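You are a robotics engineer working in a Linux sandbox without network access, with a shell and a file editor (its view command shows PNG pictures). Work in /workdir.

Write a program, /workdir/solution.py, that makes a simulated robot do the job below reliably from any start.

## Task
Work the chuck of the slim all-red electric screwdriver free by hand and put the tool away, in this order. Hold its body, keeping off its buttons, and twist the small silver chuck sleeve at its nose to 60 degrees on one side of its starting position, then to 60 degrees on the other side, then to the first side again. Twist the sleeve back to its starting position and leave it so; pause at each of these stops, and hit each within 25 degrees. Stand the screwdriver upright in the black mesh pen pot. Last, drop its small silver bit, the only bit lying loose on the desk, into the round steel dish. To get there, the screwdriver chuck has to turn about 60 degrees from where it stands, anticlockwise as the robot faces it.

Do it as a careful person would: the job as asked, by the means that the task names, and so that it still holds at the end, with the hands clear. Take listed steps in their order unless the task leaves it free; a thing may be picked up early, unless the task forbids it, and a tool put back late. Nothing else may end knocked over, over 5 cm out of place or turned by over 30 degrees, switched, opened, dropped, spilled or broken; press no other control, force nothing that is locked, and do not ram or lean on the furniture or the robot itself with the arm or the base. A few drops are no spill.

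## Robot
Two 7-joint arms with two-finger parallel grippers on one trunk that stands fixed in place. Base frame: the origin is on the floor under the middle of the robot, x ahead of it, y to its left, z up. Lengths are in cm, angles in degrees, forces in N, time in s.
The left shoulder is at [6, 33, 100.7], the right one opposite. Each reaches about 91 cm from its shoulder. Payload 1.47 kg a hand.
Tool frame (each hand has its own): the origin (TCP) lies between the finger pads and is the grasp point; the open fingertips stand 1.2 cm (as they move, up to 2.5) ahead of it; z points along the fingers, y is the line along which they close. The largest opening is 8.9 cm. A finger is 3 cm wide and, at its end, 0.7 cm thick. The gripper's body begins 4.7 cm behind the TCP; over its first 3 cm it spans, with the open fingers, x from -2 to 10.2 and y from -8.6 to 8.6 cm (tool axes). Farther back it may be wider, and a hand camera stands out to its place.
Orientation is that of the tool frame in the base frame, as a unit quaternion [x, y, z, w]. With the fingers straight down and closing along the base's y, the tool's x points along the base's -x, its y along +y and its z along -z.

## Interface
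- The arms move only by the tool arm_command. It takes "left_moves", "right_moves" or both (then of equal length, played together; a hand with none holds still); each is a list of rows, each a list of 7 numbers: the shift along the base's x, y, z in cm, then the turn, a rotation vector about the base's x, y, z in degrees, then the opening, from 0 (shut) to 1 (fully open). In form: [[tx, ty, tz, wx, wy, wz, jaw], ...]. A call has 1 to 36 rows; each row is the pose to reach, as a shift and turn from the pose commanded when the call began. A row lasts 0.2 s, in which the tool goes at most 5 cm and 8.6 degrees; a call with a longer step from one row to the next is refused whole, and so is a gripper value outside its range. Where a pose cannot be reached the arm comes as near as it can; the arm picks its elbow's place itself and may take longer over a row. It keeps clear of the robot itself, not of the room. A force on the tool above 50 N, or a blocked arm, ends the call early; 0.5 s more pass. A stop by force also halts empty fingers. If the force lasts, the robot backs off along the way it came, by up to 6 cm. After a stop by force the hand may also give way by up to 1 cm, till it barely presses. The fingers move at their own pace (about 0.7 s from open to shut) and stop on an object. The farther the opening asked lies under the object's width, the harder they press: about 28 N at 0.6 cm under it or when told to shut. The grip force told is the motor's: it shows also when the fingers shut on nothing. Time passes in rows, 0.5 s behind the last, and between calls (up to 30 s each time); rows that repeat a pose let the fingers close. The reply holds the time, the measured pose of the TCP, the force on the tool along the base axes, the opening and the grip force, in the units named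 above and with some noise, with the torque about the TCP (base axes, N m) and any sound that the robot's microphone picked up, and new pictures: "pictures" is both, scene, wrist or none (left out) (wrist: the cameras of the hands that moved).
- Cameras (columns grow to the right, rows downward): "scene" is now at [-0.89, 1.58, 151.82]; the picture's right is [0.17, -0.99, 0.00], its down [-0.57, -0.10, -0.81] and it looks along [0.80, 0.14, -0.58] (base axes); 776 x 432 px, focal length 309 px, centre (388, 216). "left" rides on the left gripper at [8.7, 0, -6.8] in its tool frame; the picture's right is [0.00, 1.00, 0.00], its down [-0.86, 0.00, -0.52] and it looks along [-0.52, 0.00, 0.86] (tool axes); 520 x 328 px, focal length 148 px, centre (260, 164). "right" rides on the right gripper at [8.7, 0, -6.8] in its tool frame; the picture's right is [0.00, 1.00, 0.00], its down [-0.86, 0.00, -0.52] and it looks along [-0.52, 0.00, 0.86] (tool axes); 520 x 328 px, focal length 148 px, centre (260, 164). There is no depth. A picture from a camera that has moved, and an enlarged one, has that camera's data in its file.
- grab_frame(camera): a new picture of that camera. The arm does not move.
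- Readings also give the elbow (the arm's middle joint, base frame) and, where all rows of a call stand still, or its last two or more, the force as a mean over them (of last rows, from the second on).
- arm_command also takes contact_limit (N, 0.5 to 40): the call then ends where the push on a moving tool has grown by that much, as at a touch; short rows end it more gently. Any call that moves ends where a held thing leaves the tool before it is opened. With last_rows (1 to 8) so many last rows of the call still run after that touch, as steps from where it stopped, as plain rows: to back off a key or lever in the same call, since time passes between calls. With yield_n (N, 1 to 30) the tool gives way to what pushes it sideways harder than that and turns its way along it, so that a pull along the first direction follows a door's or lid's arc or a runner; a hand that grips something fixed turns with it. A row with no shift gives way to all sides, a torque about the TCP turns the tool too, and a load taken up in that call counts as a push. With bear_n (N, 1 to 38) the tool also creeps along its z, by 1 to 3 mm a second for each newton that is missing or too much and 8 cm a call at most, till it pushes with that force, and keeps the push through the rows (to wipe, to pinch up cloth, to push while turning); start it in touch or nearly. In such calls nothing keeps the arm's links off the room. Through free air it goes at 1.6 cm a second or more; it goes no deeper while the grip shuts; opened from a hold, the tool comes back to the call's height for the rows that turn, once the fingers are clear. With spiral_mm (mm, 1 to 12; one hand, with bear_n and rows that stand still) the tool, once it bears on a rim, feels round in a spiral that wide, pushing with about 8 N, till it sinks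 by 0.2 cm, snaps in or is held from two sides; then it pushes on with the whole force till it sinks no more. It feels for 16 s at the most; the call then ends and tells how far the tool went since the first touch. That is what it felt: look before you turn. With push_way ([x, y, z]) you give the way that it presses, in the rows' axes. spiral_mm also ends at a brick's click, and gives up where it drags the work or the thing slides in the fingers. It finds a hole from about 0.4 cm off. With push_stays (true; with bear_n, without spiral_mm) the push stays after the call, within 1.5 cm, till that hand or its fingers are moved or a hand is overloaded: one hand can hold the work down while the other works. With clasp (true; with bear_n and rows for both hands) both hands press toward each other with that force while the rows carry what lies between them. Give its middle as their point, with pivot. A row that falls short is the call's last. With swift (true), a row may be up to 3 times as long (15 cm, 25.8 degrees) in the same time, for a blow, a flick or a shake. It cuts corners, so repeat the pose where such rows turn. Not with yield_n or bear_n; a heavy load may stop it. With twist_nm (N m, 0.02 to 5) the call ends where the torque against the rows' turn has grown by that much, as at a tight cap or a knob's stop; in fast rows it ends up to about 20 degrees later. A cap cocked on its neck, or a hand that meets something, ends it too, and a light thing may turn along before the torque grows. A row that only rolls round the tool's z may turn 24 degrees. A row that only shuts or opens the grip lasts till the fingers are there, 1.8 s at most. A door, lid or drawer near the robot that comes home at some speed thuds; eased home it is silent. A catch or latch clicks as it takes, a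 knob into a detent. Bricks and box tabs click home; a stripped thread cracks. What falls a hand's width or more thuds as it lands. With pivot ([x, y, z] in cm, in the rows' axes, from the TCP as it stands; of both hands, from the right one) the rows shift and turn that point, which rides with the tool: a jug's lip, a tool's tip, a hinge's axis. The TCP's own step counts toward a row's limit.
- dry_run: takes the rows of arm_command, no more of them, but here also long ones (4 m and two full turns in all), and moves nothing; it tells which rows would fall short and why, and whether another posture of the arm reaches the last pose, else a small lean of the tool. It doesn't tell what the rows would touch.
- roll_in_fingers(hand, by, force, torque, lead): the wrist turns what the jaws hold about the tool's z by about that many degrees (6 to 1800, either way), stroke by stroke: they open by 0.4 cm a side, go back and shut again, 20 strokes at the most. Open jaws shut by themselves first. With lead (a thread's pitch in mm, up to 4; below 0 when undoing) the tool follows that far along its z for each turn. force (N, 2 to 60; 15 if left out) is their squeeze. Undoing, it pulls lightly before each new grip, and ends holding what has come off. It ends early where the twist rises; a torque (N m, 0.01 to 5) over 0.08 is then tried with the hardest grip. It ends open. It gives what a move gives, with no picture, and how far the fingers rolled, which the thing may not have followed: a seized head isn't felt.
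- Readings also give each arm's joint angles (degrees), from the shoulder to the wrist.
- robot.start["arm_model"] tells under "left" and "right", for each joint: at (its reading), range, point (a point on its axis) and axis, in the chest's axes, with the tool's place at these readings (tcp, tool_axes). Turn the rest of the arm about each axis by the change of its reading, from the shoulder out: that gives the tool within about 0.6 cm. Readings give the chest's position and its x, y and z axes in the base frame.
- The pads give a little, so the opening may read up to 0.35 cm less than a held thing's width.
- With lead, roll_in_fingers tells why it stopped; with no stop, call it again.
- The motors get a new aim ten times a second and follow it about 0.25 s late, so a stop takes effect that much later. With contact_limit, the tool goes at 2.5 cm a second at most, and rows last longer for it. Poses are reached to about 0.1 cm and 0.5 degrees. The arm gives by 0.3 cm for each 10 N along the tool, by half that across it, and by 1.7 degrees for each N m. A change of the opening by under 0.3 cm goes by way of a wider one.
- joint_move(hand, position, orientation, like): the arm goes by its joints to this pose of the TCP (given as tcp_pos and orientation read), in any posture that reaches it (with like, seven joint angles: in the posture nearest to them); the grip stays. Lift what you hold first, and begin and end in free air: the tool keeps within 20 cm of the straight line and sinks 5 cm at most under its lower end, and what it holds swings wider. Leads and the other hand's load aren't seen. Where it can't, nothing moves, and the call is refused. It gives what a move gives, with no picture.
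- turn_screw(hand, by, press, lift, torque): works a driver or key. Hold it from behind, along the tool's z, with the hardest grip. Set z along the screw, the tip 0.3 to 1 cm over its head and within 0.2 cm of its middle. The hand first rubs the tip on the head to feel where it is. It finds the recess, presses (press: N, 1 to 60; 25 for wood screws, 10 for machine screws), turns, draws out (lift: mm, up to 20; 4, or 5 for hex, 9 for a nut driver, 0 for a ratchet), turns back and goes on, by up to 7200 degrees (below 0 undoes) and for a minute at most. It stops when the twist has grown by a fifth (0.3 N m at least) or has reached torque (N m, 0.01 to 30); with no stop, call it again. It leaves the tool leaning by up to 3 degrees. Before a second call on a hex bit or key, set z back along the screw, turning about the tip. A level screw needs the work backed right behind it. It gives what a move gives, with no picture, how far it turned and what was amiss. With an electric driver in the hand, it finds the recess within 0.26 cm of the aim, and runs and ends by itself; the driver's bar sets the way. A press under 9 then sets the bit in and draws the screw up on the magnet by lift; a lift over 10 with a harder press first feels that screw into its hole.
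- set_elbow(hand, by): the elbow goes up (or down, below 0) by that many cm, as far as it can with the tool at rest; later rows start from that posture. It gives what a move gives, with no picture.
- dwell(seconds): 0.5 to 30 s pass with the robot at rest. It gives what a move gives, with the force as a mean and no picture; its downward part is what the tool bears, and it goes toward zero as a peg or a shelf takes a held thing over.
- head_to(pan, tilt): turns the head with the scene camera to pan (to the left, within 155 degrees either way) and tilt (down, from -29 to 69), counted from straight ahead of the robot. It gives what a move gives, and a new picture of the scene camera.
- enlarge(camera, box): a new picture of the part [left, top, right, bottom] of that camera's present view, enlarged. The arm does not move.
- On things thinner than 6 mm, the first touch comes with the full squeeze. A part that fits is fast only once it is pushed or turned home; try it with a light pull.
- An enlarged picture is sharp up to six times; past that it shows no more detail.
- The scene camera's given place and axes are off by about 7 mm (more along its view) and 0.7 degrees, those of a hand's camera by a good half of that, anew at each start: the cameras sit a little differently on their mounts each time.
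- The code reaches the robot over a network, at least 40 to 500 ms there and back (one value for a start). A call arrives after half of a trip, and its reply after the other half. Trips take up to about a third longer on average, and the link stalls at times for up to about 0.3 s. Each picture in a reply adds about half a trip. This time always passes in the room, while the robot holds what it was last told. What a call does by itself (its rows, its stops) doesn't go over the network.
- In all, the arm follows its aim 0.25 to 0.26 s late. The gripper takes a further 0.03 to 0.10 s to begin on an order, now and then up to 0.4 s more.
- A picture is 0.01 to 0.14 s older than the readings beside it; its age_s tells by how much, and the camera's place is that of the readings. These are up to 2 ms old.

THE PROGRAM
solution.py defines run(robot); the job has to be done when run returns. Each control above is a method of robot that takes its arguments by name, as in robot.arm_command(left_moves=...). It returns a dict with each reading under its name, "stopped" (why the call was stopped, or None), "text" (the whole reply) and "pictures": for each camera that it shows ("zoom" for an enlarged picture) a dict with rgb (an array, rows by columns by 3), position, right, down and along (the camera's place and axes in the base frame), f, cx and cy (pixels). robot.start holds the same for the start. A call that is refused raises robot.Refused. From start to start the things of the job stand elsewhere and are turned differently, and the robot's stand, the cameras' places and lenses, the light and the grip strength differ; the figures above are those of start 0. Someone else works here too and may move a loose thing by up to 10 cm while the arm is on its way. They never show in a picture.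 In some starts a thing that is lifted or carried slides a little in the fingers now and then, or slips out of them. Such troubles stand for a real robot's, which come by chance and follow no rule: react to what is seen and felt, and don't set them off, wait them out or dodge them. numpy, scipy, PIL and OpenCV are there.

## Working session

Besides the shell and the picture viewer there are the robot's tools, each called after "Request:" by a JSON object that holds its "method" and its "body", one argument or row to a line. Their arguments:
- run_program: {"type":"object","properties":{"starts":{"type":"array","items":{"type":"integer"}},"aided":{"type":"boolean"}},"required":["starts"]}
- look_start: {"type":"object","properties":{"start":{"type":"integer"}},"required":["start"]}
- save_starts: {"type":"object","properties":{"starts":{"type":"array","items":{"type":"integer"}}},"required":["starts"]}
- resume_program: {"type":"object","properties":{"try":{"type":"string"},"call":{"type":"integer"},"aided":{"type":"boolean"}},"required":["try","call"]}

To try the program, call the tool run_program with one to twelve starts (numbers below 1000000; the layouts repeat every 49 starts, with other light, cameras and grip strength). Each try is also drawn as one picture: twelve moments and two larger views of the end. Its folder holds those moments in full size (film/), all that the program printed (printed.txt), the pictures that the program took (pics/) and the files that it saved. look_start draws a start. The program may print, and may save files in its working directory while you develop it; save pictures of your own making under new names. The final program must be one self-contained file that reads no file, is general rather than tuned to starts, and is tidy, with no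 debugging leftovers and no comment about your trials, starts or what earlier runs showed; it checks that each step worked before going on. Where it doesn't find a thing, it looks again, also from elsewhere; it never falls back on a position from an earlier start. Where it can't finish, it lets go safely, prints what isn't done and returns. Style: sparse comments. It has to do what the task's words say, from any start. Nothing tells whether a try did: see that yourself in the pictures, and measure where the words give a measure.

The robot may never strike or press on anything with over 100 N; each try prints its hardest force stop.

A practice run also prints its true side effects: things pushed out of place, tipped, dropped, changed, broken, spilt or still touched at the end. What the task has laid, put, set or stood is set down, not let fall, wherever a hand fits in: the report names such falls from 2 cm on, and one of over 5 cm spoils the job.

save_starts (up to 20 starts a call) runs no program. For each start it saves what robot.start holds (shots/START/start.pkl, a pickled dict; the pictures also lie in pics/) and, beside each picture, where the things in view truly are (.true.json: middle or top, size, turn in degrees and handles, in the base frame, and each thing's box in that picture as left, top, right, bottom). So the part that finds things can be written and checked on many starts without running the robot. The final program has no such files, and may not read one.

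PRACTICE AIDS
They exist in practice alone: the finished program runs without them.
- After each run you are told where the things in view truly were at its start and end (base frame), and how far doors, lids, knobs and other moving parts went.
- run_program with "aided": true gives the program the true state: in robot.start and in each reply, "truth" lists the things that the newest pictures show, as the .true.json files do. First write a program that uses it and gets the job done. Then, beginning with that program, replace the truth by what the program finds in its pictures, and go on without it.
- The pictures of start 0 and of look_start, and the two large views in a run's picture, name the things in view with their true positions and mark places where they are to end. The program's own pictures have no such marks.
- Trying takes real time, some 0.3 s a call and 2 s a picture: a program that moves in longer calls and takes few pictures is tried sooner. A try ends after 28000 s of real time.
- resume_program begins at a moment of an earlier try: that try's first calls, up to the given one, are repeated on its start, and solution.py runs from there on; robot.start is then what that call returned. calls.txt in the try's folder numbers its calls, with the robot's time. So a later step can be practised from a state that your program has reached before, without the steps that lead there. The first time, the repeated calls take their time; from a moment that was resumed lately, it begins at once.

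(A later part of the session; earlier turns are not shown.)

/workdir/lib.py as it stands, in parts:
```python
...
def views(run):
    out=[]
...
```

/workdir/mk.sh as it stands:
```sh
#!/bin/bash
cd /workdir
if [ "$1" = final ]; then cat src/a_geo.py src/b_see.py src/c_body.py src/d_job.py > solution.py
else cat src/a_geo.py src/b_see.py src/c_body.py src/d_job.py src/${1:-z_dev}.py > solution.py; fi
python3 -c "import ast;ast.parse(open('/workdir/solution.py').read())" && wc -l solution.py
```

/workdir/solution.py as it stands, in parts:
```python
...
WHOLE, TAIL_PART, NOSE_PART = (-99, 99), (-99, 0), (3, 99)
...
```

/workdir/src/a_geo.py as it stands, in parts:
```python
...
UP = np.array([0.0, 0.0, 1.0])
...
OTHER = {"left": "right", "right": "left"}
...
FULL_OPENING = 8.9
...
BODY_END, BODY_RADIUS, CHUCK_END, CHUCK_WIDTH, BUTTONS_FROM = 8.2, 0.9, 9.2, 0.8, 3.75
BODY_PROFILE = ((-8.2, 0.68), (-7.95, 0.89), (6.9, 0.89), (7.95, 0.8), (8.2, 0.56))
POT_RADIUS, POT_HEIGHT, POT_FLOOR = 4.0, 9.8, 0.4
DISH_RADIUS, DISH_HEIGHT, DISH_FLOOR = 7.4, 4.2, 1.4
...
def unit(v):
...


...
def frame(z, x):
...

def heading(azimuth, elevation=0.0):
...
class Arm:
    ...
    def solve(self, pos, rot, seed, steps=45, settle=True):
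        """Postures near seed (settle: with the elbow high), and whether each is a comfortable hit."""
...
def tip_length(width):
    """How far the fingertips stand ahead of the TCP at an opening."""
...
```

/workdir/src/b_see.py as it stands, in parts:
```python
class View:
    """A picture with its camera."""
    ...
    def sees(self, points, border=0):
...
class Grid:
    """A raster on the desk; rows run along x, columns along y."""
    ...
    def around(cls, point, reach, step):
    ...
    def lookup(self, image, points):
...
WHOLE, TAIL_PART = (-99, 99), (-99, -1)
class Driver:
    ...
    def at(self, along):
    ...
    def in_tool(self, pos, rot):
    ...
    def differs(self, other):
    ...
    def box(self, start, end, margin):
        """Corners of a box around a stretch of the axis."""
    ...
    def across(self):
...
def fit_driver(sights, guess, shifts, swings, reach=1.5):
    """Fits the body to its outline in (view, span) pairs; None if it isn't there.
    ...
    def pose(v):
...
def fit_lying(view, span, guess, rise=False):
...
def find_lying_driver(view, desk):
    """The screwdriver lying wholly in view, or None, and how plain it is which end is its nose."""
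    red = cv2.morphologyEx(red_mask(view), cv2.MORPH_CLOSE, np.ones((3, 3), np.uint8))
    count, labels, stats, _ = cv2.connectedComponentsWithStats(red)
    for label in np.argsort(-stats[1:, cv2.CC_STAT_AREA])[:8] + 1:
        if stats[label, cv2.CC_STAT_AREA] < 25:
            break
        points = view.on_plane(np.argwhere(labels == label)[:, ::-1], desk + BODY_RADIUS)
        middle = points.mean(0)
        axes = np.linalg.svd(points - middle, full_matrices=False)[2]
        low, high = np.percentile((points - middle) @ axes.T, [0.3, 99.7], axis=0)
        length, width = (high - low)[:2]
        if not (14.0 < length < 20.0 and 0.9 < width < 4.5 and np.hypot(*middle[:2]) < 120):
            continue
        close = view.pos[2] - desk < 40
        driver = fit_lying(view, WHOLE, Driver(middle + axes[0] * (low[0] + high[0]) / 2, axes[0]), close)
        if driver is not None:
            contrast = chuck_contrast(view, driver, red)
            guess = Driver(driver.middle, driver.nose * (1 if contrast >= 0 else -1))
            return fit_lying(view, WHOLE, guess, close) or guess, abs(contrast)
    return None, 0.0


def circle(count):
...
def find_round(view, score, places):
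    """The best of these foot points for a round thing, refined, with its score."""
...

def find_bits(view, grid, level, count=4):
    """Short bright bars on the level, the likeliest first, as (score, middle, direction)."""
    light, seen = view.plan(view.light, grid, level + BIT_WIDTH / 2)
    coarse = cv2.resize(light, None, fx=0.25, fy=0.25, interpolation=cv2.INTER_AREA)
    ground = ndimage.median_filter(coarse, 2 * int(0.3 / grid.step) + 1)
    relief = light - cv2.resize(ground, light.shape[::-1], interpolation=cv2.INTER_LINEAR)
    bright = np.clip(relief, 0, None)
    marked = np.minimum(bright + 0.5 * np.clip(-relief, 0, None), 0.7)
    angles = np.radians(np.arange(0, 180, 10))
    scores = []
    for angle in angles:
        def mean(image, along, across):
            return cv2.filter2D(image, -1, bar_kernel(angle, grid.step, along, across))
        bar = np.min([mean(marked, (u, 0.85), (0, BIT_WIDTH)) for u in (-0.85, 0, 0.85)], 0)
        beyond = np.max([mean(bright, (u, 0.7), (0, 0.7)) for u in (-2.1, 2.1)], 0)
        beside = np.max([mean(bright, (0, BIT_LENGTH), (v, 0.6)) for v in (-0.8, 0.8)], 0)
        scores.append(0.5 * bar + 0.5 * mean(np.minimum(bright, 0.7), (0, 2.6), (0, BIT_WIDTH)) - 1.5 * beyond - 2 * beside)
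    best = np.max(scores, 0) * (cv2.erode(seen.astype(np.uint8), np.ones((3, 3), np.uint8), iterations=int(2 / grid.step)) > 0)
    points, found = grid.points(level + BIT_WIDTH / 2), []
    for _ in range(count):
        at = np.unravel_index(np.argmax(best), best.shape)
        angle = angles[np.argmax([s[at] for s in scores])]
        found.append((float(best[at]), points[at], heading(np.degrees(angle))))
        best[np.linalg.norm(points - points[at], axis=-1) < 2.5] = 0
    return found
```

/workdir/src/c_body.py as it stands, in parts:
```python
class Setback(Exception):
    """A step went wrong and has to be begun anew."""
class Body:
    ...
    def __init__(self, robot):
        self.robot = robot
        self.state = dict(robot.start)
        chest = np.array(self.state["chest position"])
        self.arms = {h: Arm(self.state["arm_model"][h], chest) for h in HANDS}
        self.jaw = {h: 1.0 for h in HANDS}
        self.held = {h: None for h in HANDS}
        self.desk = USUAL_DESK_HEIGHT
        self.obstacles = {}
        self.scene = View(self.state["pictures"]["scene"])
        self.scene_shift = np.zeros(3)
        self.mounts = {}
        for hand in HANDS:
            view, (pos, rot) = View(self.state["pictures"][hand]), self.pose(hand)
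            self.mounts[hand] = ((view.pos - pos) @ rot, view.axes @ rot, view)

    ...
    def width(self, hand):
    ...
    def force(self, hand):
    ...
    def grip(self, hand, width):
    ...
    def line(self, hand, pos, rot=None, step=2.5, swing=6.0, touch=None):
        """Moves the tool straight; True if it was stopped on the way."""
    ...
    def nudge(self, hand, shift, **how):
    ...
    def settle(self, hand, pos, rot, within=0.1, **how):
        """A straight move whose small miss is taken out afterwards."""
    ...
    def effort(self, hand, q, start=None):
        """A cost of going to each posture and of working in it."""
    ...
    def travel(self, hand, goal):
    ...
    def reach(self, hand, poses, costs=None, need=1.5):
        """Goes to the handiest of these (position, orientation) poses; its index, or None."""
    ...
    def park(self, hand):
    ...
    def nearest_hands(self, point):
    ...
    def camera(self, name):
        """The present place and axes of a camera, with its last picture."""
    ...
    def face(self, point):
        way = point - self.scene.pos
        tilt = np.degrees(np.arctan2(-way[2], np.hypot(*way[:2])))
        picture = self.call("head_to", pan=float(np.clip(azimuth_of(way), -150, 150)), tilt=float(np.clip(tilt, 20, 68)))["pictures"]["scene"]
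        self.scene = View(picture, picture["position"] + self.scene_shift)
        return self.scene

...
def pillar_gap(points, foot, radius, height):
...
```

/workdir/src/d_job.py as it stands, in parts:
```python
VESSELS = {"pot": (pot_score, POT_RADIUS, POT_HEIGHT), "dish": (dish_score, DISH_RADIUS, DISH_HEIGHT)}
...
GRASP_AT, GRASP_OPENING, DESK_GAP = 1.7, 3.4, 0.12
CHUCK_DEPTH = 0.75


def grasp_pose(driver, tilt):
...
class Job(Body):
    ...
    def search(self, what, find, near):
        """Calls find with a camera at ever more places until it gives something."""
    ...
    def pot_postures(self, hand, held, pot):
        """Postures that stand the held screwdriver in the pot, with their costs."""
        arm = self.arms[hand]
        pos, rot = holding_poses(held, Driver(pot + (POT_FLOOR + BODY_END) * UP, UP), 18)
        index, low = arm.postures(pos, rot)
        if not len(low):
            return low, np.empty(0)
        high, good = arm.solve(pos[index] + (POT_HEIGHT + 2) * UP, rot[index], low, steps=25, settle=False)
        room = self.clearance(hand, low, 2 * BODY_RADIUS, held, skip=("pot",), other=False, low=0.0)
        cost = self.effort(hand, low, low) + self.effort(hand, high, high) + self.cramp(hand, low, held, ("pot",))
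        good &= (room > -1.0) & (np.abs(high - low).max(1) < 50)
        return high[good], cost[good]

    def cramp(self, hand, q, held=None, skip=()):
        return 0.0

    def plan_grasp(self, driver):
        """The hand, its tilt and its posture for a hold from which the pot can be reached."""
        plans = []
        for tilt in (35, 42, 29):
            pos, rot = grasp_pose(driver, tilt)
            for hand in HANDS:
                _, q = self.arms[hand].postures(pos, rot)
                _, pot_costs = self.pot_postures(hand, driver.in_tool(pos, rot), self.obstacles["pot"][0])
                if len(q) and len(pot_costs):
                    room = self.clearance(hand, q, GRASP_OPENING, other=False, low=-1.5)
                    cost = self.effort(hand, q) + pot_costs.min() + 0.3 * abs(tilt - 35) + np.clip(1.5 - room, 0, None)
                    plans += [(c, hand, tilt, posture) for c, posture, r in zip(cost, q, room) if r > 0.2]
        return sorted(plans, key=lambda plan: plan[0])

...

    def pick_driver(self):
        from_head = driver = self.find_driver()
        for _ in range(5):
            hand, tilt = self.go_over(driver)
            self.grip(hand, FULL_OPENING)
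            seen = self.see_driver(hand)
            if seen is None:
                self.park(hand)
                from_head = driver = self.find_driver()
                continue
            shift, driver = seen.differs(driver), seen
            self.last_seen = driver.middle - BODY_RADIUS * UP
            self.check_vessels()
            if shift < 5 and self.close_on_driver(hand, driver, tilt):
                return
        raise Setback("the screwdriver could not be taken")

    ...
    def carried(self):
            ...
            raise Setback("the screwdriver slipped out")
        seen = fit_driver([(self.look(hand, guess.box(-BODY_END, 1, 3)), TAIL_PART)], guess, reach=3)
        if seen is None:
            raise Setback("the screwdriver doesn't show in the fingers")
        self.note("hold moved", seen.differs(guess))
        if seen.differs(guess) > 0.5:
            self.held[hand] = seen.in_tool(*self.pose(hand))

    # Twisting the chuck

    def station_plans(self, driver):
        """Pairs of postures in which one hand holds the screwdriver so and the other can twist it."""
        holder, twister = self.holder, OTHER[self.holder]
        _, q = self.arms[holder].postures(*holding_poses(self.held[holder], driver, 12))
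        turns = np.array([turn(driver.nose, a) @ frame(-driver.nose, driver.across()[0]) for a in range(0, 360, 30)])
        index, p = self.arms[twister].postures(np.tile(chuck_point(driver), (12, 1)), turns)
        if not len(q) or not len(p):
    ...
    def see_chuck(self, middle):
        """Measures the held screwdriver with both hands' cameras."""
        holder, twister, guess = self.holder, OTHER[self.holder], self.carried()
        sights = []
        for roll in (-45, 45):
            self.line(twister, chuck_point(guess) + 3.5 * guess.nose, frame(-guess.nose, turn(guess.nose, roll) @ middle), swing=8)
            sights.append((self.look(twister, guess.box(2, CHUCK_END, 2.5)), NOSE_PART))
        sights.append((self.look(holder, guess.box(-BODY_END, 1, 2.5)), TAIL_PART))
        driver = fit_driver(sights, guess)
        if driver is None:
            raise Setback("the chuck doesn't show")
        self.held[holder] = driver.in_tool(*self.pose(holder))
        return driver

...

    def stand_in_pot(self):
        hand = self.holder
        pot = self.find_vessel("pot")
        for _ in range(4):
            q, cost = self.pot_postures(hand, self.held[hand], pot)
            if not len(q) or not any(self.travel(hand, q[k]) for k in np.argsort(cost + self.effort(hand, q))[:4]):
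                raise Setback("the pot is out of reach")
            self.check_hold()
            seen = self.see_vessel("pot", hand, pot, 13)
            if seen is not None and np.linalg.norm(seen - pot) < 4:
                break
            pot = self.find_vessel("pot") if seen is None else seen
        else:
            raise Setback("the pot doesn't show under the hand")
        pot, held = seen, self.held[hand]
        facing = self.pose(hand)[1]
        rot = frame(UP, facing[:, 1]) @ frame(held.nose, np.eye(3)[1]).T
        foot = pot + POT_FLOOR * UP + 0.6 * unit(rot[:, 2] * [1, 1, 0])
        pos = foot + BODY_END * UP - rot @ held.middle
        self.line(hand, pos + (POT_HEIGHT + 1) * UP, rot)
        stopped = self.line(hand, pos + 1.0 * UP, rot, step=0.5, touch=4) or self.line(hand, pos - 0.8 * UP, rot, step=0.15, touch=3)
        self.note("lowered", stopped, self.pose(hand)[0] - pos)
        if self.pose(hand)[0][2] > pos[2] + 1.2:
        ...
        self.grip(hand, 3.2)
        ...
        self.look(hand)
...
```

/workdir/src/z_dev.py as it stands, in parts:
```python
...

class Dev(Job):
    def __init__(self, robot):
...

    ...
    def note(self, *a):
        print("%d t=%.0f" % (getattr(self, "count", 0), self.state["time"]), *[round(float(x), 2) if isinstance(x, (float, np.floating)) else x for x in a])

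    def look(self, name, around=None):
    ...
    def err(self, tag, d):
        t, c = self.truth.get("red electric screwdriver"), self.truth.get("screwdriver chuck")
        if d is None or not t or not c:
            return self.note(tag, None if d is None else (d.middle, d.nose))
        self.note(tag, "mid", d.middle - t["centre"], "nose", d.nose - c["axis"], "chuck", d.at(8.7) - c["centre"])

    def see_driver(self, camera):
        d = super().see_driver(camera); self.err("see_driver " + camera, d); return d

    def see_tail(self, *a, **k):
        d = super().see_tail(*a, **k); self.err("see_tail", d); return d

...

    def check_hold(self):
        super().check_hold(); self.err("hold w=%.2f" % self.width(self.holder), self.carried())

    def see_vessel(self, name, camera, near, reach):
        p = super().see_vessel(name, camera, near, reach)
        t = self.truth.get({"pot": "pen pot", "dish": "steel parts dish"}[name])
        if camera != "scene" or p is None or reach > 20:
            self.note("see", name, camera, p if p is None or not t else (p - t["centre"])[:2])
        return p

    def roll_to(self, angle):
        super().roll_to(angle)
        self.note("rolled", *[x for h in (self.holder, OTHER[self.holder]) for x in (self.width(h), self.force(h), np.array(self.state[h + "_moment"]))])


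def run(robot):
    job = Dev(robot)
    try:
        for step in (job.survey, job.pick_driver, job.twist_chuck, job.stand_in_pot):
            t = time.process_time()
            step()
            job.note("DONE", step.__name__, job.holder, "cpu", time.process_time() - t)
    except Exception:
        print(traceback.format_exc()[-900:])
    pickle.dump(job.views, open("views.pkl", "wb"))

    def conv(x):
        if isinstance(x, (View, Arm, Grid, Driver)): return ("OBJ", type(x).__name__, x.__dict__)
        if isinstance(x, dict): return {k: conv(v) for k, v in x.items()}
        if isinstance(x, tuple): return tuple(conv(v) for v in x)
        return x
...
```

View /workdir/v/a.png

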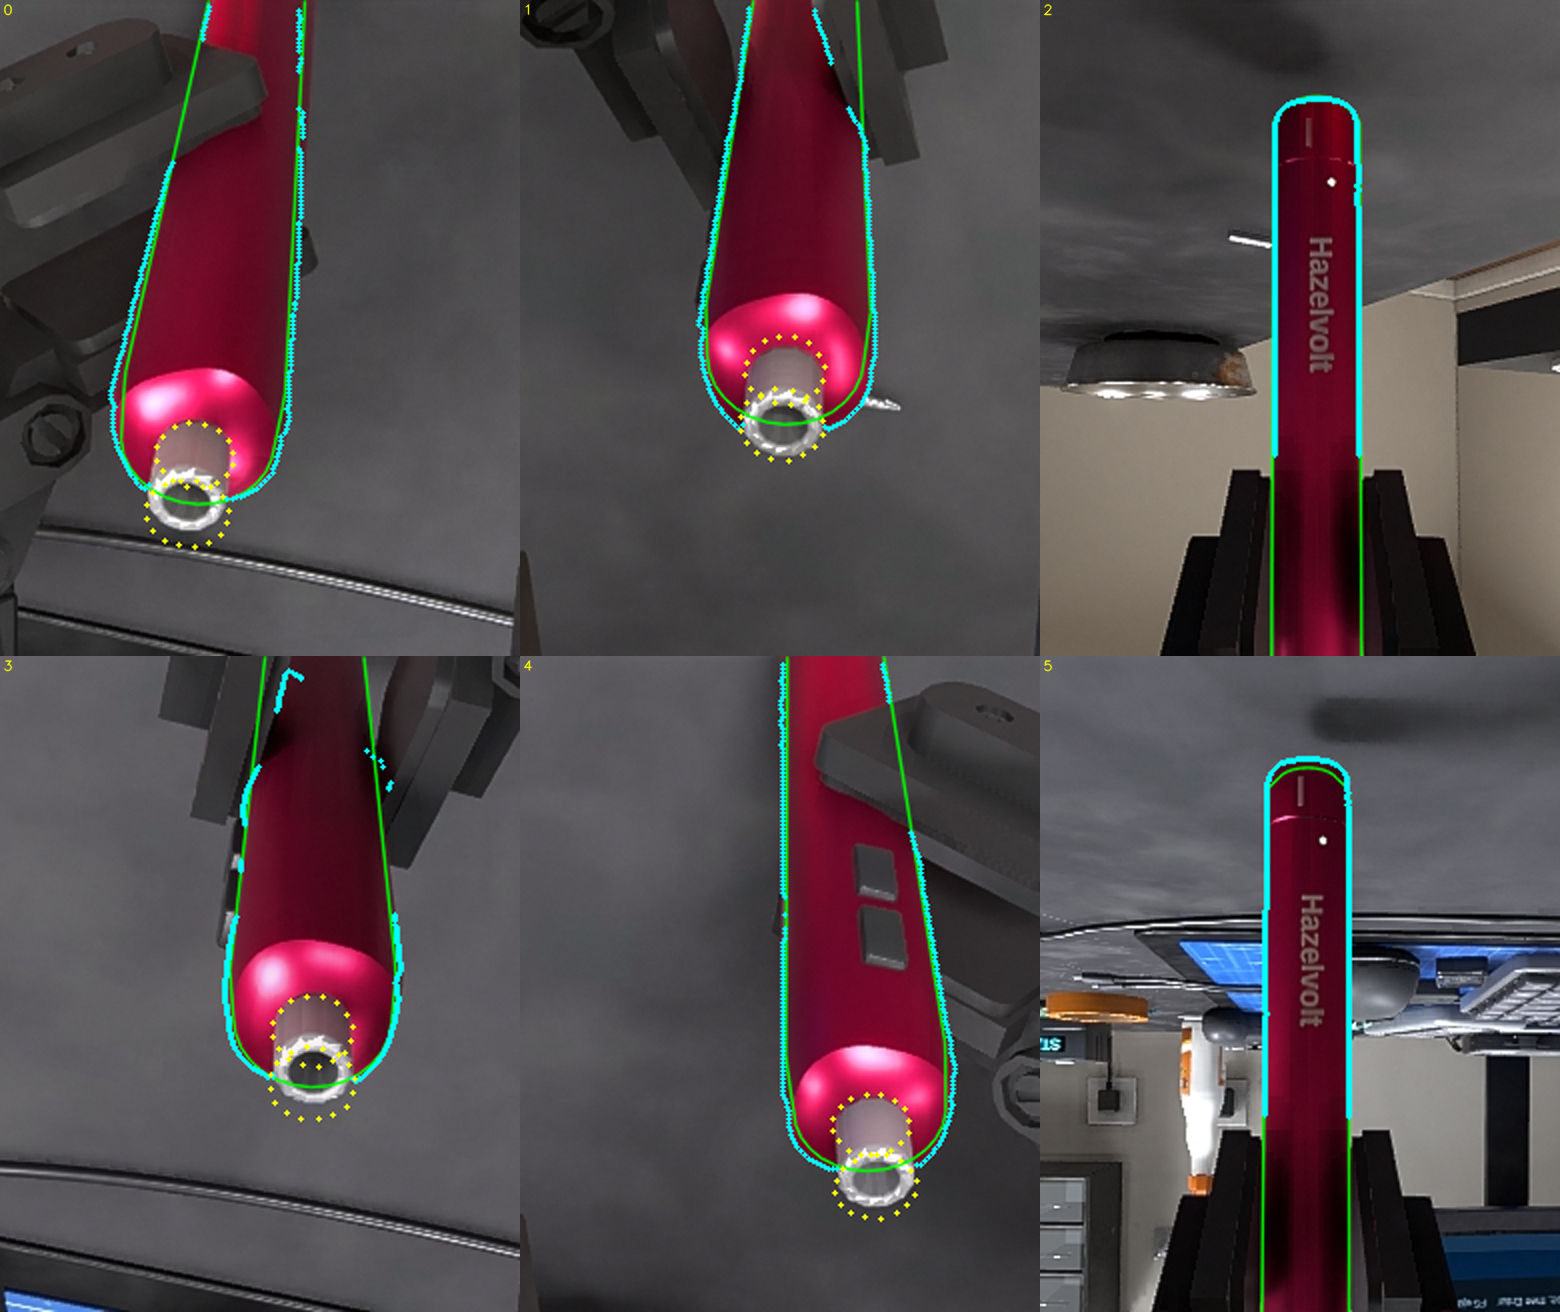

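```bash
cd /workdir && python3 - <<'EOF'
s=open('src/a_geo.py').read()
s=s.replace("BODY_PROFILE = ((-8.2, 0.68), (-7.95, 0.89), (6.9, 0.89), (7.95, 0.8), (8.2, 0.56))","BODY_PROFILE = ((-8.3, 0.66), (-8.05, 0.89), (7.9, 0.89), (8.2, 0.74), (8.33, 0.5))")
open('src/a_geo.py','w').write(s)

s=open('src/c_body.py').read()
s=s.replace("        self.scene_shift = np.zeros(3)\n","").replace('View(picture, picture["position"] + self.scene_shift)','View(picture)')
open('src/c_body.py','w').write(s)

s=open('src/d_job.py').read()
def sub(a,b,new):
    global s
    i=s.index(a); j=s.index(b,i) if b else len(s); s=s[:i]+new+s[j:]
sub('    def see_vessel(','    def see_driver(','''    def see_vessel(self, name, camera, near, reach):
        score, radius, height = VESSELS[name]
        place = np.array([*near[:2], self.desk])
        for span, step, enough in ((reach, 0.6, 0.25), (1.8, 0.3, 0.42)):
            outline = np.vstack([place + (radius + span + 2) * circle(12) + z * UP for z in (0, height)])
            places = Grid.around(place, span, step).points(self.desk).reshape(-1, 3)
            place, value = find_round(self.look(camera, outline if span < 20 else None), score, places)
            if value < enough:
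                return None
        known = self.obstacles.get(name)
        if known is None or camera != "scene" or np.linalg.norm(place - known[0]) > HEAD_ERROR:
            self.obstacles[name] = (place, radius + 0.3, height)
        return self.obstacles[name][0]

    def find_vessel(self, name):
        near = self.obstacles[name][0] if name in self.obstacles else self.last_seen
        return self.search(name, lambda camera: self.see_vessel(name, camera, near, 60), near)

    def check_vessels(self, hand=None):
        """Notes if the pot or the dish has been moved, as far as the head or that hand can see."""
        for name in VESSELS:
            place = self.obstacles[name][0]
            close = hand and np.linalg.norm((place - self.pose(hand)[0])[:2]) < 30 and self.camera(hand).sees(place, 20)
            if not close or self.see_vessel(name, hand, place, 13) is None:
                self.see_vessel(name, "scene", place, 13)

''')
s=s.replace("CHUCK_DEPTH = 0.75\n","CHUCK_DEPTH = 0.75\nHEAD_ERROR = 3.5\n")
s=s.replace("            self.check_vessels()\n            if shift < 5","            self.check_vessels(hand)\n            if shift < 5")
s=s.replace("from_head = driver = ","driver = ")
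s=s.replace(" + self.cramp(hand, low, held, (\"pot\",))","")
sub('    def cramp(','    def plan_grasp(','')
sub('    def see_tail(','    def pick_driver(','''    def see_tail(self, hand, driver):
        return fit_lying(self.look(hand, driver.box(-BODY_END, 1, 2.2)), TAIL_PART, driver)

''')
sub('    def check_hold(','    # Twisting','''    def check_hold(self):
        """Makes sure that the screwdriver is still in the fingers, and notes how it sits there."""
        hand, guess = self.holder, self.carried()
        if self.width(hand) < 1.2:
            raise Setback("the screwdriver slipped out")
        side = self.pose(hand)[1][:, 1]
        deep = np.cross(side, guess.nose)
        sight = (self.look(hand, guess.box(-BODY_END, 1, 3)), TAIL_PART)
        seen = fit_driver([sight], guess, np.array([guess.nose, 0.1 * deep, 0.2 * side]), np.array([deep, 0.2 * side]), reach=3)
        if seen is None:
            raise Setback("the screwdriver doesn't show in the fingers")
        if seen.differs(guess) > 0.5:
            self.note("HOLD MOVED", seen.differs(guess), seen.in_tool(*self.pose(hand)).__dict__)
            self.held[hand] = seen.in_tool(*self.pose(hand))

''')
s=s.replace("sights.append((self.look(twister, guess.box(2, CHUCK_END, 2.5)), NOSE_PART))","sights.append((self.look(twister, guess.box(-3, CHUCK_END, 2.5)), WHOLE))")
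s=s.replace("driver = fit_driver(sights, guess)","driver = fit_driver(sights, guess, np.eye(3), guess.across())")
sub('    def stand_in_pot(',None,'''    def go_over_pot(self):
        """Carries the screwdriver to just short of the pot and finds its rim; where the pot stands."""
        hand = self.holder
        self.check_vessels()
        pot = self.obstacles["pot"][0]
        for _ in range(4):
            q, cost = self.pot_postures(hand, self.held[hand], pot)
            if not len(q) or not any(self.travel(hand, q[k]) for k in np.argsort(cost + self.effort(hand, q))[:4]):
                raise Setback("the pot is out of reach")
            self.check_hold()
            seen = self.see_vessel("pot", hand, pot, 13)
            if seen is not None and np.linalg.norm(seen - pot) < 4:
                return seen
            pot = self.find_vessel("pot") if seen is None else seen
        raise Setback("the pot doesn't show under the hand")

    def stand_in_pot(self):
        hand = self.holder
        pot = self.go_over_pot()
        for _ in range(3):
            held = self.held[hand]
            rot = frame(UP, self.pose(hand)[1][:, 1]) @ frame(held.nose, np.eye(3)[1]).T
            pos = pot + (POT_FLOOR + BODY_END) * UP + 0.6 * unit(rot[:, 2] * [1, 1, 0]) - rot @ held.middle
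            self.line(hand, pos + (POT_HEIGHT + 0.7) * UP, rot, step=1.5)
            self.check_hold()
            before, pot = pot, self.see_vessel("pot", hand, pot, 3)
            if pot is None:
                raise Setback("the pot is no longer under the hand")
            if np.linalg.norm(pot - before) < 0.8 and held is self.held[hand]:
                break
        stopped = self.line(hand, pos + 1.0 * UP, rot, step=0.5, touch=4) or self.line(hand, pos - 0.8 * UP, rot, step=0.15, touch=3)
        self.note("lowered", stopped, self.pose(hand)[0] - pos, self.force(hand))
        if self.pose(hand)[0][2] > pos[2] + 1.2:
            raise Setback("the screwdriver met something on its way into the pot")
        self.grip(hand, 3.2)
        self.holder, self.held[hand] = None, None
        self.nudge(hand, -7 * rot[:, 2], step=0.8)
        self.obstacles["screwdriver"] = (pot, 7.0, 18.0)
        self.look(hand)
        self.park(hand)

    # The bit

    def bit_candidates(self, camera):
        grid = Grid((10, -85), (95, 85), 0.15)
        view = self.look(camera)
        points = grid.points(self.desk)
        allowed = self.grid.lookup(self.room, points) > 0.7
        for name in VESSELS:
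            allowed &= pillar_gap(points, *self.obstacles[name]) > 0.3
        found = find_bits(view, grid, self.desk, allowed, 5)
        for score, point, way in found:
            self.look(camera, point + 5 * circle(8))
        self.note("bits", [(round(f[0], 2), f[1][:2]) for f in found])
        return found

    def stow_bit(self):
        self.check_vessels()
        self.bit_candidates("scene")
        point, way = self.true_bit()
        hand = self.nearest_hands(point)[0]
        self.grip(hand, FULL_OPENING)
        poses = [(point + 12 * UP, frame(-UP, sign * way)) for sign in (1, -1)]
        rot = poses[self.reach(hand, poses)][1]
        self.look(hand)
        self.look(hand, point + 3.5 * circle(8))
        self.grip(hand, 2.2)
        tips = np.array([*point[:2], self.desk + tip_length(2.2)])
        self.settle(hand, tips + 2.5 * UP, rot)
        self.look(hand, point + 2.5 * circle(8))
        self.line(hand, tips + 0.6 * UP, rot, step=1)
        touched = self.line(hand, tips - 0.8 * UP, rot, step=0.15, touch=3)
        self.note("bit touch", touched, self.pose(hand)[0] - tips, self.force(hand))
        self.nudge(hand, 0.08 * UP)
        self.note("bit width", self.grip(hand, 0))
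        self.nudge(hand, 7 * UP, step=1.5)
        self.look(hand, self.pose(hand)[0] - 2.5 * UP + 2.5 * circle(8))
        dish = self.obstacles["dish"][0]
        poses = [(dish + (DISH_HEIGHT + 5.5) * UP, frame(-UP, heading(a))) for a in range(0, 360, 30)]
        self.reach(hand, poses)
        dish = self.see_vessel("dish", hand, dish, 13)
        self.note("bit width", self.width(hand))
        floor = dish + (DISH_FLOOR + tip_length(0.4)) * UP
        self.line(hand, floor + 4.5 * UP)
        self.line(hand, floor + 0.8 * UP, step=0.5, touch=4)
        touched = self.line(hand, floor - 0.8 * UP, step=0.15, touch=3)
        self.note("dish touch", touched, self.pose(hand)[0] - floor, self.width(hand))
        self.nudge(hand, 0.1 * UP)
        self.grip(hand, 2.2)
        self.nudge(hand, 8 * UP, step=1.5)
        self.look(hand, floor - 2.5 * UP + 5 * circle(8))
        self.park(hand)
''')
s=s.replace("high, good = arm.solve(pos[index] + (POT_HEIGHT + 2) * UP, rot[index], low, steps=25, settle=False)",
 "short = pos[index] + (POT_HEIGHT + 2) * UP - 3.5 * unit(rot[index, :, 2] * [1, 1, 0])\n        high, good = arm.solve(short, rot[index], low, steps=25, settle=False)")
open('src/d_job.py','w').write(s)

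s=open('src/b_see.py').read()
s=s.replace("def find_bits(view, grid, level, count=4):","def find_bits(view, grid, level, allowed, count):")
s=s.replace("best = np.max(scores, 0) * (cv2.erode(","best = np.max(scores, 0) * allowed * (cv2.erode(")
open('src/b_see.py','w').write(s)

s=open('src/z_dev.py').read()
s=s.replace('''        print("%d t=%.0f"''','''        LOG.write(" ".join(map(str, ["%d t=%.0f"''').replace('''else x for x in a])''','''else x for x in a]])) + "\\n")''')
s=s.replace("class Dev(Job):",'LOG = open("log.txt", "w", buffering=1)\n\n\nclass Dev(Job):')
s=s.replace("        if d is None or not t or not c:\n            return self.note(tag, None if d is None else (d.middle, d.nose))\n        self.note(tag, \"mid\", d.middle - t[\"centre\"], \"nose\", d.nose - c[\"axis\"], \"chuck\", d.at(8.7) - c[\"centre\"])",
"        if d is None or not t:\n            return self.note(tag, None if d is None else (d.middle, d.nose))\n        self.note(tag, \"mid\", d.middle - t[\"centre\"], *([\"nose\", d.nose - c[\"axis\"], \"chuck\", d.at(8.7) - c[\"centre\"]] if c and tag == \"see_chuck\" else []))")
s=s.replace('''        self.note("rolled", *[x for h in (self.holder, OTHER[self.holder]) for x in (self.width(h), self.force(h), np.array(self.state[h + "_moment"]))])''',
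'''        tw = OTHER[self.holder]
        self.look(tw, self.carried().box(5, 9, 2))
        self.note("rolled", self.chuck_angle, "true", self.truth.get("screwdriver chuck", {}).get("now"), self.width(self.holder), self.width(tw), self.force(tw))

    def true_bit(self):
        t = self.truth["fitted cross bit"]
        self.note("true bit", t)
        return np.array(t["centre"]), heading(t["yaw"] + YAW)''')
s=s.replace("LOG = open","YAW = 90\nLOG = open")
s=s.replace("job.stand_in_pot):","job.stand_in_pot, job.stow_bit):").replace("print(traceback.format_exc()[-900:])","job.note(traceback.format_exc()[-700:]); print(traceback.format_exc().splitlines()[-1])")
open('src/z_dev.py','w').write(s)
EOF
sed -i 's/            self.note("stop", self.chuck_angle)\n//' src/d_job.py; sed -i '/self.note("stop", self.chuck_angle)/d' src/d_job.py
./mk.sh; python3 -c "
exec(open('lib.py').read())
print([v.truth['fitted cross bit'] for v in views('011*') if 'fitted cross bit' in v.truth][-1])"
```

```text
1254 solution.py
{'name': 'fitted cross bit', 'centre': [56.6, 15.0, 75.2], 'size': [0.5, 0.4, 2.8], 'yaw': -90.0, 'tilt': 90, 'foot_top_z': [75.0, 75.4]}
```

Request:
{"method": "run_program", "body": {
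  "starts": [2,3,4,6,13,47],
  "aided": true
}}

```text
start 2: the program ran to its end; ended at 154 s after 135 calls; force stops 1, the hardest at 50 N; side effects: none; picture: runs/014_start2/film.png
truly, at the start (base frame, cm): red electric screwdriver middle [60.1, -4.2, 75.9], turned 170.0 degrees; pen pot top [62.1, -27.5, 75.4], turned -93.0 degrees; dish top [53.4, 36.1, 76.4], turned -74.0 degrees; pen pot middle [62.1, -27.5, 79.9], turned -93.0 degrees; steel parts dish middle [53.4, 36.1, 77.1], turned -74.0 degrees; marker pen middle [77.5, -26.0, 75.9], turned -84.0 degrees
truly, at the end (base frame, cm): red electric screwdriver middle [62.2, -26.8, 83.6], turned -56.0 degrees; fitted cross bit middle [56.6, 15.2, 75.2], turned -90.0 degrees; dish top [53.4, 36.1, 76.4], turned -74.0 degrees; steel parts dish middle [53.4, 36.1, 77.1], turned -74.0 degrees
truly, parts that move: screwdriver chuck turns from 0 (shut) to 360 (open) degrees: 0 at the start, -60.9 to 59.4 on the way, -0.7 at the end; screwdriver tighten button slides from 0 (shut) to 1 (open) mm: -0 at the start, -0 to -0 on the way, -0 at the end; screwdriver loosen button slides from 0 (shut) to 1 (open) mm: -0 at the start, -0 to -0 on the way, -0 at the end; keyboard right arrow key slides from 0 (shut) to 3 (open) mm: -0 at the start, -0 to -0 on the way, -0 at the end; keyboard second shift key slides from 0 (shut) to 3 (open) mm: -0 at the start, -0 to -0 on the way, -0 at the end; keyboard enter key slides from 0 (shut) to 3 (open) mm: -0 at the start, -0 to -0 on the way, -0 at the end; keyboard backslash key slides from 0 (shut) to 3 (open) mm: -0 at the start, -0 to -0 on the way, -0 at the end; mouse menu button slides from 0 (shut) to 1 (open) mm: -0 at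 the start, -0 to -0 on the way, -0 at the end

start 3: the program ran to its end; ended at 174 s after 130 calls; force stops 0; side effects: none; picture: runs/014_start3/film.png
truly, at the start (base frame, cm): red electric screwdriver middle [54.1, -3.9, 75.9], turned -101.0 degrees; pen pot top [73.3, -12.3, 75.4], turned 7.0 degrees; dish top [66.4, 31.5, 76.4], turned -41.0 degrees; pen pot middle [73.3, -12.3, 79.9], turned 7.0 degrees; steel parts dish middle [66.4, 31.5, 77.1], turned -41.0 degrees
truly, at the end (base frame, cm): red electric screwdriver middle [73.3, -12.8, 83.6], turned -53.0 degrees; pen pot top [73.3, -13.3, 75.4], turned 8.0 degrees; fitted cross bit middle [61.6, 10.0, 75.2], turned -90.0 degrees; dish top [66.4, 31.5, 76.4], turned -41.0 degrees
truly, parts that move: screwdriver chuck turns from 0 (shut) to 360 (open) degrees: 0 at the start, -60 to 59.8 on the way, 0.1 at the end; screwdriver tighten button slides from 0 (shut) to 1 (open) mm: -0 at the start, -0 to -0 on the way, -0 at the end; screwdriver loosen button slides from 0 (shut) to 1 (open) mm: -0 at the start, -0 to -0 on the way, -0 at the end; keyboard right arrow key slides from 0 (shut) to 3 (open) mm: -0 at the start, -0 to -0 on the way, -0 at the end; keyboard down arrow key slides from 0 (shut) to 3 (open) mm: -0 at the start, -0 to -0 on the way, -0 at the end; mouse menu button slides from 0 (shut) to 1 (open) mm: -0 at the start, -0 to -0 on the way, -0 at the end; keyboard page down key slides from 0 (shut) to 3 (open) mm: -0 at the start, -0 to -0 on the way, -0 at the end; mouse main button slides from 0 (shut) to 1 (open) mm: -0 at the start, -0 to -0 on the way, -0 at the end

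start 4: the program ran to its end; ended at 173 s after 140 calls; force stops 0; side effects: none; picture: runs/014_start4/film.png
truly, at the start (base frame, cm): red electric screwdriver middle [52.7, 5.7, 75.9], turned 120.0 degrees; pen pot top [59.9, -29.0, 75.4], turned -80.0 degrees; dish top [58.1, 45.6, 76.4], turned 0.0 degrees; pen pot middle [59.9, -29.0, 79.9], turned -80.0 degrees; steel parts dish middle [58.1, 45.6, 77.1], turned 0.0 degrees
truly, at the end (base frame, cm): red electric screwdriver middle [59.9, -28.7, 83.6], turned -11.0 degrees; pen pot top [59.7, -28.2, 75.4], turned -81.0 degrees; fitted cross bit middle [56.6, 9.9, 75.2], turned 90.0 degrees; dish top [58.1, 45.6, 76.4], turned 0.0 degrees; steel parts dish middle [58.1, 45.6, 77.1], turned 0.0 degrees
truly, parts that move: screwdriver chuck turns from 0 (shut) to 360 (open) degrees: 0 at the start, -59.9 to 59.8 on the way, 0.3 at the end; keyboard second shift key slides from 0 (shut) to 3 (open) mm: -0 at the start, -0 to -0 on the way, -0 at the end; keyboard enter key slides from 0 (shut) to 3 (open) mm: -0 at the start, -0 to -0 on the way, -0 at the end; keyboard backspace key slides from 0 (shut) to 3 (open) mm: -0 at the start, -0 to -0 on the way, -0 at the end; keyboard space key slides from 0 (shut) to 3 (open) mm: -0 at the start, -0 to -0 on the way, -0 at the end; keyboard right arrow key slides from 0 (shut) to 3 (open) mm: -0 at the start, -0 to -0 on the way, -0 at the end; keyboard down arrow key slides from 0 (shut) to 3 (open) mm: -0 at the start, -0 to -0 on the way, -0 at the end; keyboard left arrow key slides from 0 (shut) to 3 (open) mm: -0 at the start, -0 to -0 on the way, -0 at the end

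start 6: the program ran to its end; ended at 153 s after 132 calls; force stops 0; side effects: none; picture: runs/014_start6/film.png
truly, at the start (base frame, cm): red electric screwdriver middle [59.5, 7.6, 75.9], turned -146.0 degrees; pen pot top [70.3, -17.0, 75.4], turned -11.0 degrees; dish top [67.7, 25.5, 76.4], turned -27.0 degrees; steel parts dish middle [67.7, 25.5, 77.1], turned -27.0 degrees; pen pot middle [70.3, -17.0, 79.9], turned -11.0 degrees
truly, at the end (base frame, cm): red electric screwdriver middle [70.4, -16.6, 83.6], turned -117.0 degrees; fitted cross bit middle [61.6, 14.9, 75.2], turned -90.0 degrees; dish top [67.7, 25.5, 76.4], turned -27.0 degrees
truly, parts that move: screwdriver chuck turns from 0 (shut) to 360 (open) degrees: 0 at the start, -59.8 to 59.8 on the way, -0.4 at the end; screwdriver tighten button slides from 0 (shut) to 1 (open) mm: -0 at the start, -0 to -0 on the way, -0 at the end; screwdriver loosen button slides from 0 (shut) to 1 (open) mm: -0 at the start, -0 to -0 on the way, -0 at the end; keyboard second shift key slides from 0 (shut) to 3 (open) mm: -0 at the start, -0 to -0 on the way, -0 at the end; mouse main button slides from 0 (shut) to 1 (open) mm: -0 at the start, -0 to -0 on the way, -0 at the end; mouse menu button slides from 0 (shut) to 1 (open) mm: -0 at the start, -0 to -0 on the way, -0 at the end; keyboard enter key slides from 0 (shut) to 3 (open) mm: -0 at the start, -0 to -0 on the way, -0 at the end; keyboard right arrow key slides from 0 (shut) to 3 (open) mm: -0 at the start, -0 to -0 on the way, -0 at the end

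start 13: the program ran to its end; ended at 113 s after 65 calls; force stops 0; side effects: none; picture: runs/014_start13/film.png
truly, at the start (base frame, cm): red electric screwdriver middle [31.8, -7.4, 75.9], turned 135.0 degrees; pen pot top [47.5, -19.4, 75.4], turned -55.0 degrees; fitted cross bit middle [36.6, 15.0, 75.2], turned -90.0 degrees; dish top [44.2, 25.1, 76.4], turned 16.0 degrees; pen pot middle [47.5, -19.4, 79.9], turned -55.0 degrees; black adapter plug middle [59.5, -10.6, 75.4], turned -160.0 degrees; marker pen middle [57.5, -26.0, 75.9], turned -84.0 degrees; steel parts dish middle [44.2, 25.1, 77.1], turned 16.0 degrees; free grey cable end middle [72.7, -10.5, 75.3], turned 172.0 degrees; mouse menu button middle [67.5, 7.2, 78.7], slid to -0.0 (shut 0.0, open 0.1); black wireless mouse middle [64.9, 8.2, 77.2], turned -86.0 degrees; keyboard right arrow key middle [61.4, 17.8, 77.1], slid to -0.0 (shut 0.0, open 0.3); keyboard down arrow key middle [61.4, 19.7, 77.1], slid to -0.0 (shut 0.0, open 0.3); keyboard left arrow key middle [61.4, 21.6, 77.1], slid to -0.0 (shut 0.0, open 0.3); keyboard second control key middle [61.4, 23.6, 77.1], slid to -0.0 (shut 0.0, open 0.3); mouse main button middle [67.4, 9.6, 78.7], slid to -0.0 (shut 0.0, open 0.1)
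truly, at the end (base frame, cm): red electric screwdriver middle [31.8, -7.4, 75.9], turned 135.0 degrees; screwdriver chuck middle [25.6, -1.3, 75.9], turned to 0.0 degrees (shut 0.0, open 360.0); pen pot top [47.5, -19.4, 75.4], turned -55.0 degrees; dish top [44.2, 25.1, 76.4], turned 16.0 degrees; drive adapter cable middle [55.7, 38.3, 75.5]; keyboard control key middle [61.6, 46.2, 77.1], slid to -0.0 (shut 0.0, open 0.3)
truly, parts that move: mouse menu button slides from 0 (shut) to 1 (open) mm: -0 at the start, -0 to -0 on the way, -0 at the end; keyboard right arrow key slides from 0 (shut) to 3 (open) mm: -0 at the start, -0 to -0 on the way, -0 at the end; keyboard down arrow key slides from 0 (shut) to 3 (open) mm: -0 at the start, -0 to -0 on the way, -0 at the end; keyboard left arrow key slides from 0 (shut) to 3 (open) mm: -0 at the start, -0 to -0 on the way, -0 at the end; keyboard second control key slides from 0 (shut) to 3 (open) mm: -0 at the start, -0 to -0 on the way, -0 at the end; mouse main button slides from 0 (shut) to 1 (open) mm: -0 at the start, -0 to -0 on the way, -0 at the end; mouse wheel turns from 0 (shut) to 360 (open) degrees: 0 at the start, 0 to 0 on the way, 0 at the end; keyboard control key slides from 0 (shut) to 3 (open) mm: -0 at the start, -0 to -0 on the way, -0 at the end
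<run_path>.Setback: the screwdriver could not be taken

start 47: the program ran to its end; ended at 165 s after 131 calls; force stops 0; side effects: none; picture: runs/014_start47/film.png
truly, at the start (base frame, cm): red electric screwdriver middle [43.4, -52.7, 75.9], turned 101.0 degrees; dish top [58.7, -41.0, 76.4], turned -176.0 degrees; steel parts dish middle [58.7, -41.0, 77.1], turned -176.0 degrees; pen pot middle [26.0, -65.9, 79.9], turned -137.0 degrees; keyboard right arrow key middle [70.2, -66.1, 77.1], slid to -0.0 (shut 0.0, open 0.3); keyboard left arrow key middle [72.9, -63.5, 77.1], slid to -0.0 (shut 0.0, open 0.3); keyboard second control key middle [74.3, -62.1, 77.1], slid to -0.0 (shut 0.0, open 0.3)
truly, at the end (base frame, cm): red electric screwdriver middle [26.3, -66.1, 83.6], turned 40.0 degrees; pen pot top [25.8, -66.4, 75.4], turned -135.0 degrees; dish top [58.7, -41.0, 76.4], turned -176.0 degrees; pen pot middle [25.8, -66.4, 79.9], turned -135.0 degrees; steel parts dish middle [58.7, -41.0, 77.1], turned -176.0 degrees
truly, parts that move: keyboard right arrow key slides from 0 (shut) to 3 (open) mm: -0 at the start, -0 to -0 on the way, -0 at the end; keyboard left arrow key slides from 0 (shut) to 3 (open) mm: -0 at the start, -0 to -0 on the way, -0 at the end; keyboard second control key slides from 0 (shut) to 3 (open) mm: -0 at the start, -0 to -0 on the way, -0 at the end; keyboard down arrow key slides from 0 (shut) to 3 (open) mm: -0 at the start, -0 to -0 on the way, -0 at the end; screwdriver chuck turns from 0 (shut) to 360 (open) degrees: 0 at the start, -59.9 to 60.3 on the way, 0.1 at the end; screwdriver loosen button slides from 0 (shut) to 1 (open) mm: -0 at the start, -0 to -0 on the way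, -0 at the end; screwdriver tighten button slides from 0 (shut) to 1 (open) mm: -0 at the start, -0 to -0 on the way, -0 at the end; keyboard second shift key slides from 0 (shut) to 3 (open) mm: -0 at the start, -0 to -0 on the way, -0 at the end
```

```bash
cd /workdir && grep -hE "STOP|lowered|bit|dish|HOLD|chuck|touch" runs/014_start2/log.txt | cut -c1-260; for s in 3 4 6 47; do echo == $s; grep -hE "STOP|lowered|bit (t|w)|dish t|HOLD|see_chuck|None|see pot [lr]" runs/014_start$s/log.txt | cut -c1-200; done; echo == 13;  sed -n 4,14p runs/014_start13/log.txt | cut -c1-200
```

```text
14 t=9 see dish scene [-0.45  0.85]
35 t=30 touch level 75.0 seen 75.04
53 t=53 see_chuck mid [ 0.16 -0.11 -0.28] nose [ 0.    0.01 -0.  ] chuck [ 0.07 -0.03 -0.28]
75 t=92 DONE twist_chuck right cpu 0.8
91 t=105 lowered True [ 0.21 -0.07  0.05] [ 0.1 -0.2  0.4]
108 t=115 bits [(0.34, array([56.2, 15.5])), (0.28, array([ 79.75, -34.45])), (0.2, array([ 79.6, -12.4])), (0.16, array([74.2, 10.4])), (0.15, array([ 64.75, -62.05]))]
108 t=115 true bit {'name': 'fitted cross bit', 'centre': [56.6, 15.0, 75.2], 'size': [0.5, 0.4, 2.8], 'yaw': -90.0, 'tilt': 90, 'foot_top_z': [75.0, 75.4]}
120 t=134 bit touch True [-0.11 -0.03  0.04] [-0.1  0.2  0.6]
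122 t=136 STOPPED arm_command stopped in row 1 (left hand): the force on the tool passed its limit at 50 N (the readings are from after the stop); the commanded pose is now the measured one
122 t=136 bit width 0.59
127 t=140 see dish left [0.02 0.08]
127 t=140 bit width 0.0
130 t=146 dish touch True [ 0.04 -0.01 -0.05] 0.0
135 t=154 DONE stow_bit None cpu 4.31
== 3
13 t=10 DONE survey None cpu 2.95
23 t=21 see pot right [0.03 0.2 ]
49 t=57 see_chuck mid [ 0.    0.   -0.19] nose [ 0.  0. -0.] chuck [ 0.01  0.02 -0.29]
71 t=99 see pot scene None
79 t=107 see pot right [ 0.02 -0.24]
83 t=109 see pot right [ 0.11 -0.3 ]
85 t=118 lowered True [ 0.05  0.11 -0.21] [0.3 0.8 0.7]
90 t=128 DONE stand_in_pot None cpu 0.94
112 t=150 bit touch True [ 0.05 -0.05  0.04] [0.  0.6 1.7]
114 t=153 bit width 0.01
115 t=154 STOPPED arm_command stopped in row 3 (left hand): the held thing left the tool; the commanded pose is now the measured one
121 t=158 bit width 0.01
124 t=164 dish touch True [ 0.02  0.02 -0.05] 0.01
130 t=174 DONE stow_bit None cpu 3.66
== 4
13 t=10 DONE survey None cpu 2.93
49 t=58 see_chuck mid [ 0.14  0.14 -0.11] nose [-0.    0.01 -0.  ] chuck [ 0.08  0.18 -0.05]
82 t=109 see pot left [0.07 0.22]
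86 t=111 see pot left [-0.1   0.16]
88 t=120 lowered True [-0.   -0.09 -0.1 ] [ 0.4 -0.3  0.9]
95 t=131 DONE stand_in_pot None cpu 1.0
117 t=152 bit touch True [-0.16  0.14  0.06] [0.3 0.3 0.4]
119 t=154 bit width 0.01
124 t=158 bit width 0.01
127 t=164 dish touch True [ 0.12  0.03 -0.03] 0.01
132 t=172 DONE stow_bit None cpu 3.66
== 6
13 t=9 DONE survey None cpu 3.11
23 t=20 see pot right [ 0.3  -0.29]
48 t=51 see_chuck mid [-0.03  0.02 -0.21] nose [ 0.   -0.01 -0.  ] chuck [-0.01 -0.08 -0.21]
73 t=93 see pot scene None
81 t=97 see pot right [-0.37  0.52]
85 t=99 see pot right [-0.32  0.3 ]
87 t=106 lowered True [0.06 0.03 0.4 ] [-1.8 -0.6  3. ]
93 t=114 DONE stand_in_pot None cpu 0.96
114 t=132 bit touch True [0.   0.02 0.07] [-0.6 -0.5  0.2]
116 t=134 bit width 0.02
117 t=135 STOPPED arm_command stopped in row 3 (left hand): the held thing left the tool; the commanded pose is now the measured one
123 t=138 bit width 0.02
126 t=144 dish touch True [-0.03  0.04  0.01] 0.02
132 t=153 DONE stow_bit None cpu 4.28
== 47
13 t=12 DONE survey None cpu 3.18
22 t=24 see pot right [0.18 0.04]
24 t=24 see dish right None
50 t=56 see_chuck mid [ 0.05 -0.04 -0.09] nose [-0.    0.01 -0.  ] chuck [ 0.05 -0.04 -0.1 ]
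74 t=99 see pot scene None
83 t=107 see pot right [ 0.12 -0.2 ]
87 t=108 see pot right [ 0.02 -0.03]
89 t=116 lowered True [ 0.03  0.07 -0.06] [-0.6  0.6  1. ]
95 t=127 DONE stand_in_pot None cpu 1.06
114 t=144 bit touch True [0.   0.09 0.04] [ 0.9 -0.1 -0.1]
116 t=146 bit width 0.0
117 t=148 STOPPED arm_command stopped in row 3 (right hand): the held thing left the tool; the commanded pose is now the measured one
123 t=151 bit width 0.0
126 t=157 dish touch True [-0.   -0.06 -0.04] 0.0
131 t=165 DONE stow_bit None cpu 4.53
== 13
15 t=15 DONE survey None cpu 3.25
17 t=15 see_driver scene mid [ 0.56 -0.58  0.  ]
23 t=33 see_driver right None
27 t=42 see_driver scene mid [ 0.56 -0.58  0.  ]
33 t=54 see_driver right mid [ 0.06 -0.06 -0.  ]
35 t=54 see pot right [ 0.07 -0.06]
42 t=68 see_driver right mid [-0.1   0.05  0.05]
43 t=68 see pot right None
44 t=68 see pot scene None
51 t=81 see_driver right None
55 t=90 see_driver scene mid [ 0.56 -0.58  0.  ]
```

```bash
cd /workdir && cat > src/x3.py <<'EOF'


np.set_printoptions(precision=3, suppress=True, linewidth=200)
def run(robot):
    def show(tag, r):
        print(tag, "z", r["left_tcp_pos"][2], "w", r["left_width"], "gf", r["left_gripper_force"], "F", r["left_force"], r.get("stopped"))
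    def pic():
        b = robot.enlarge(camera="left", box=[216, 172, 304, 228])
        print([(x["centre"], x["yaw"]) for x in b.get("truth") if x["name"] == "fitted cross bit" and "centre" in x])
    def go(z, w, n=2, **k):
        r = robot.arm_command(left_moves=[[0, 0, z * (i + 1) / n, 0, 0, 0, w / 8.9] for i in range(n)], **k); show("go %s %s" % (z, w), r); return r
    show("rest", robot.dwell(seconds=1)); pic()
    go(0, 1.0); go(0, 0.6); pic(); go(0, 0.2); pic(); go(0, 0); pic()
    go(0.5, 0, 3); pic(); go(2, 0, 4); pic()
EOF
./mk.sh x3
```

```text
1176 solution.py
```

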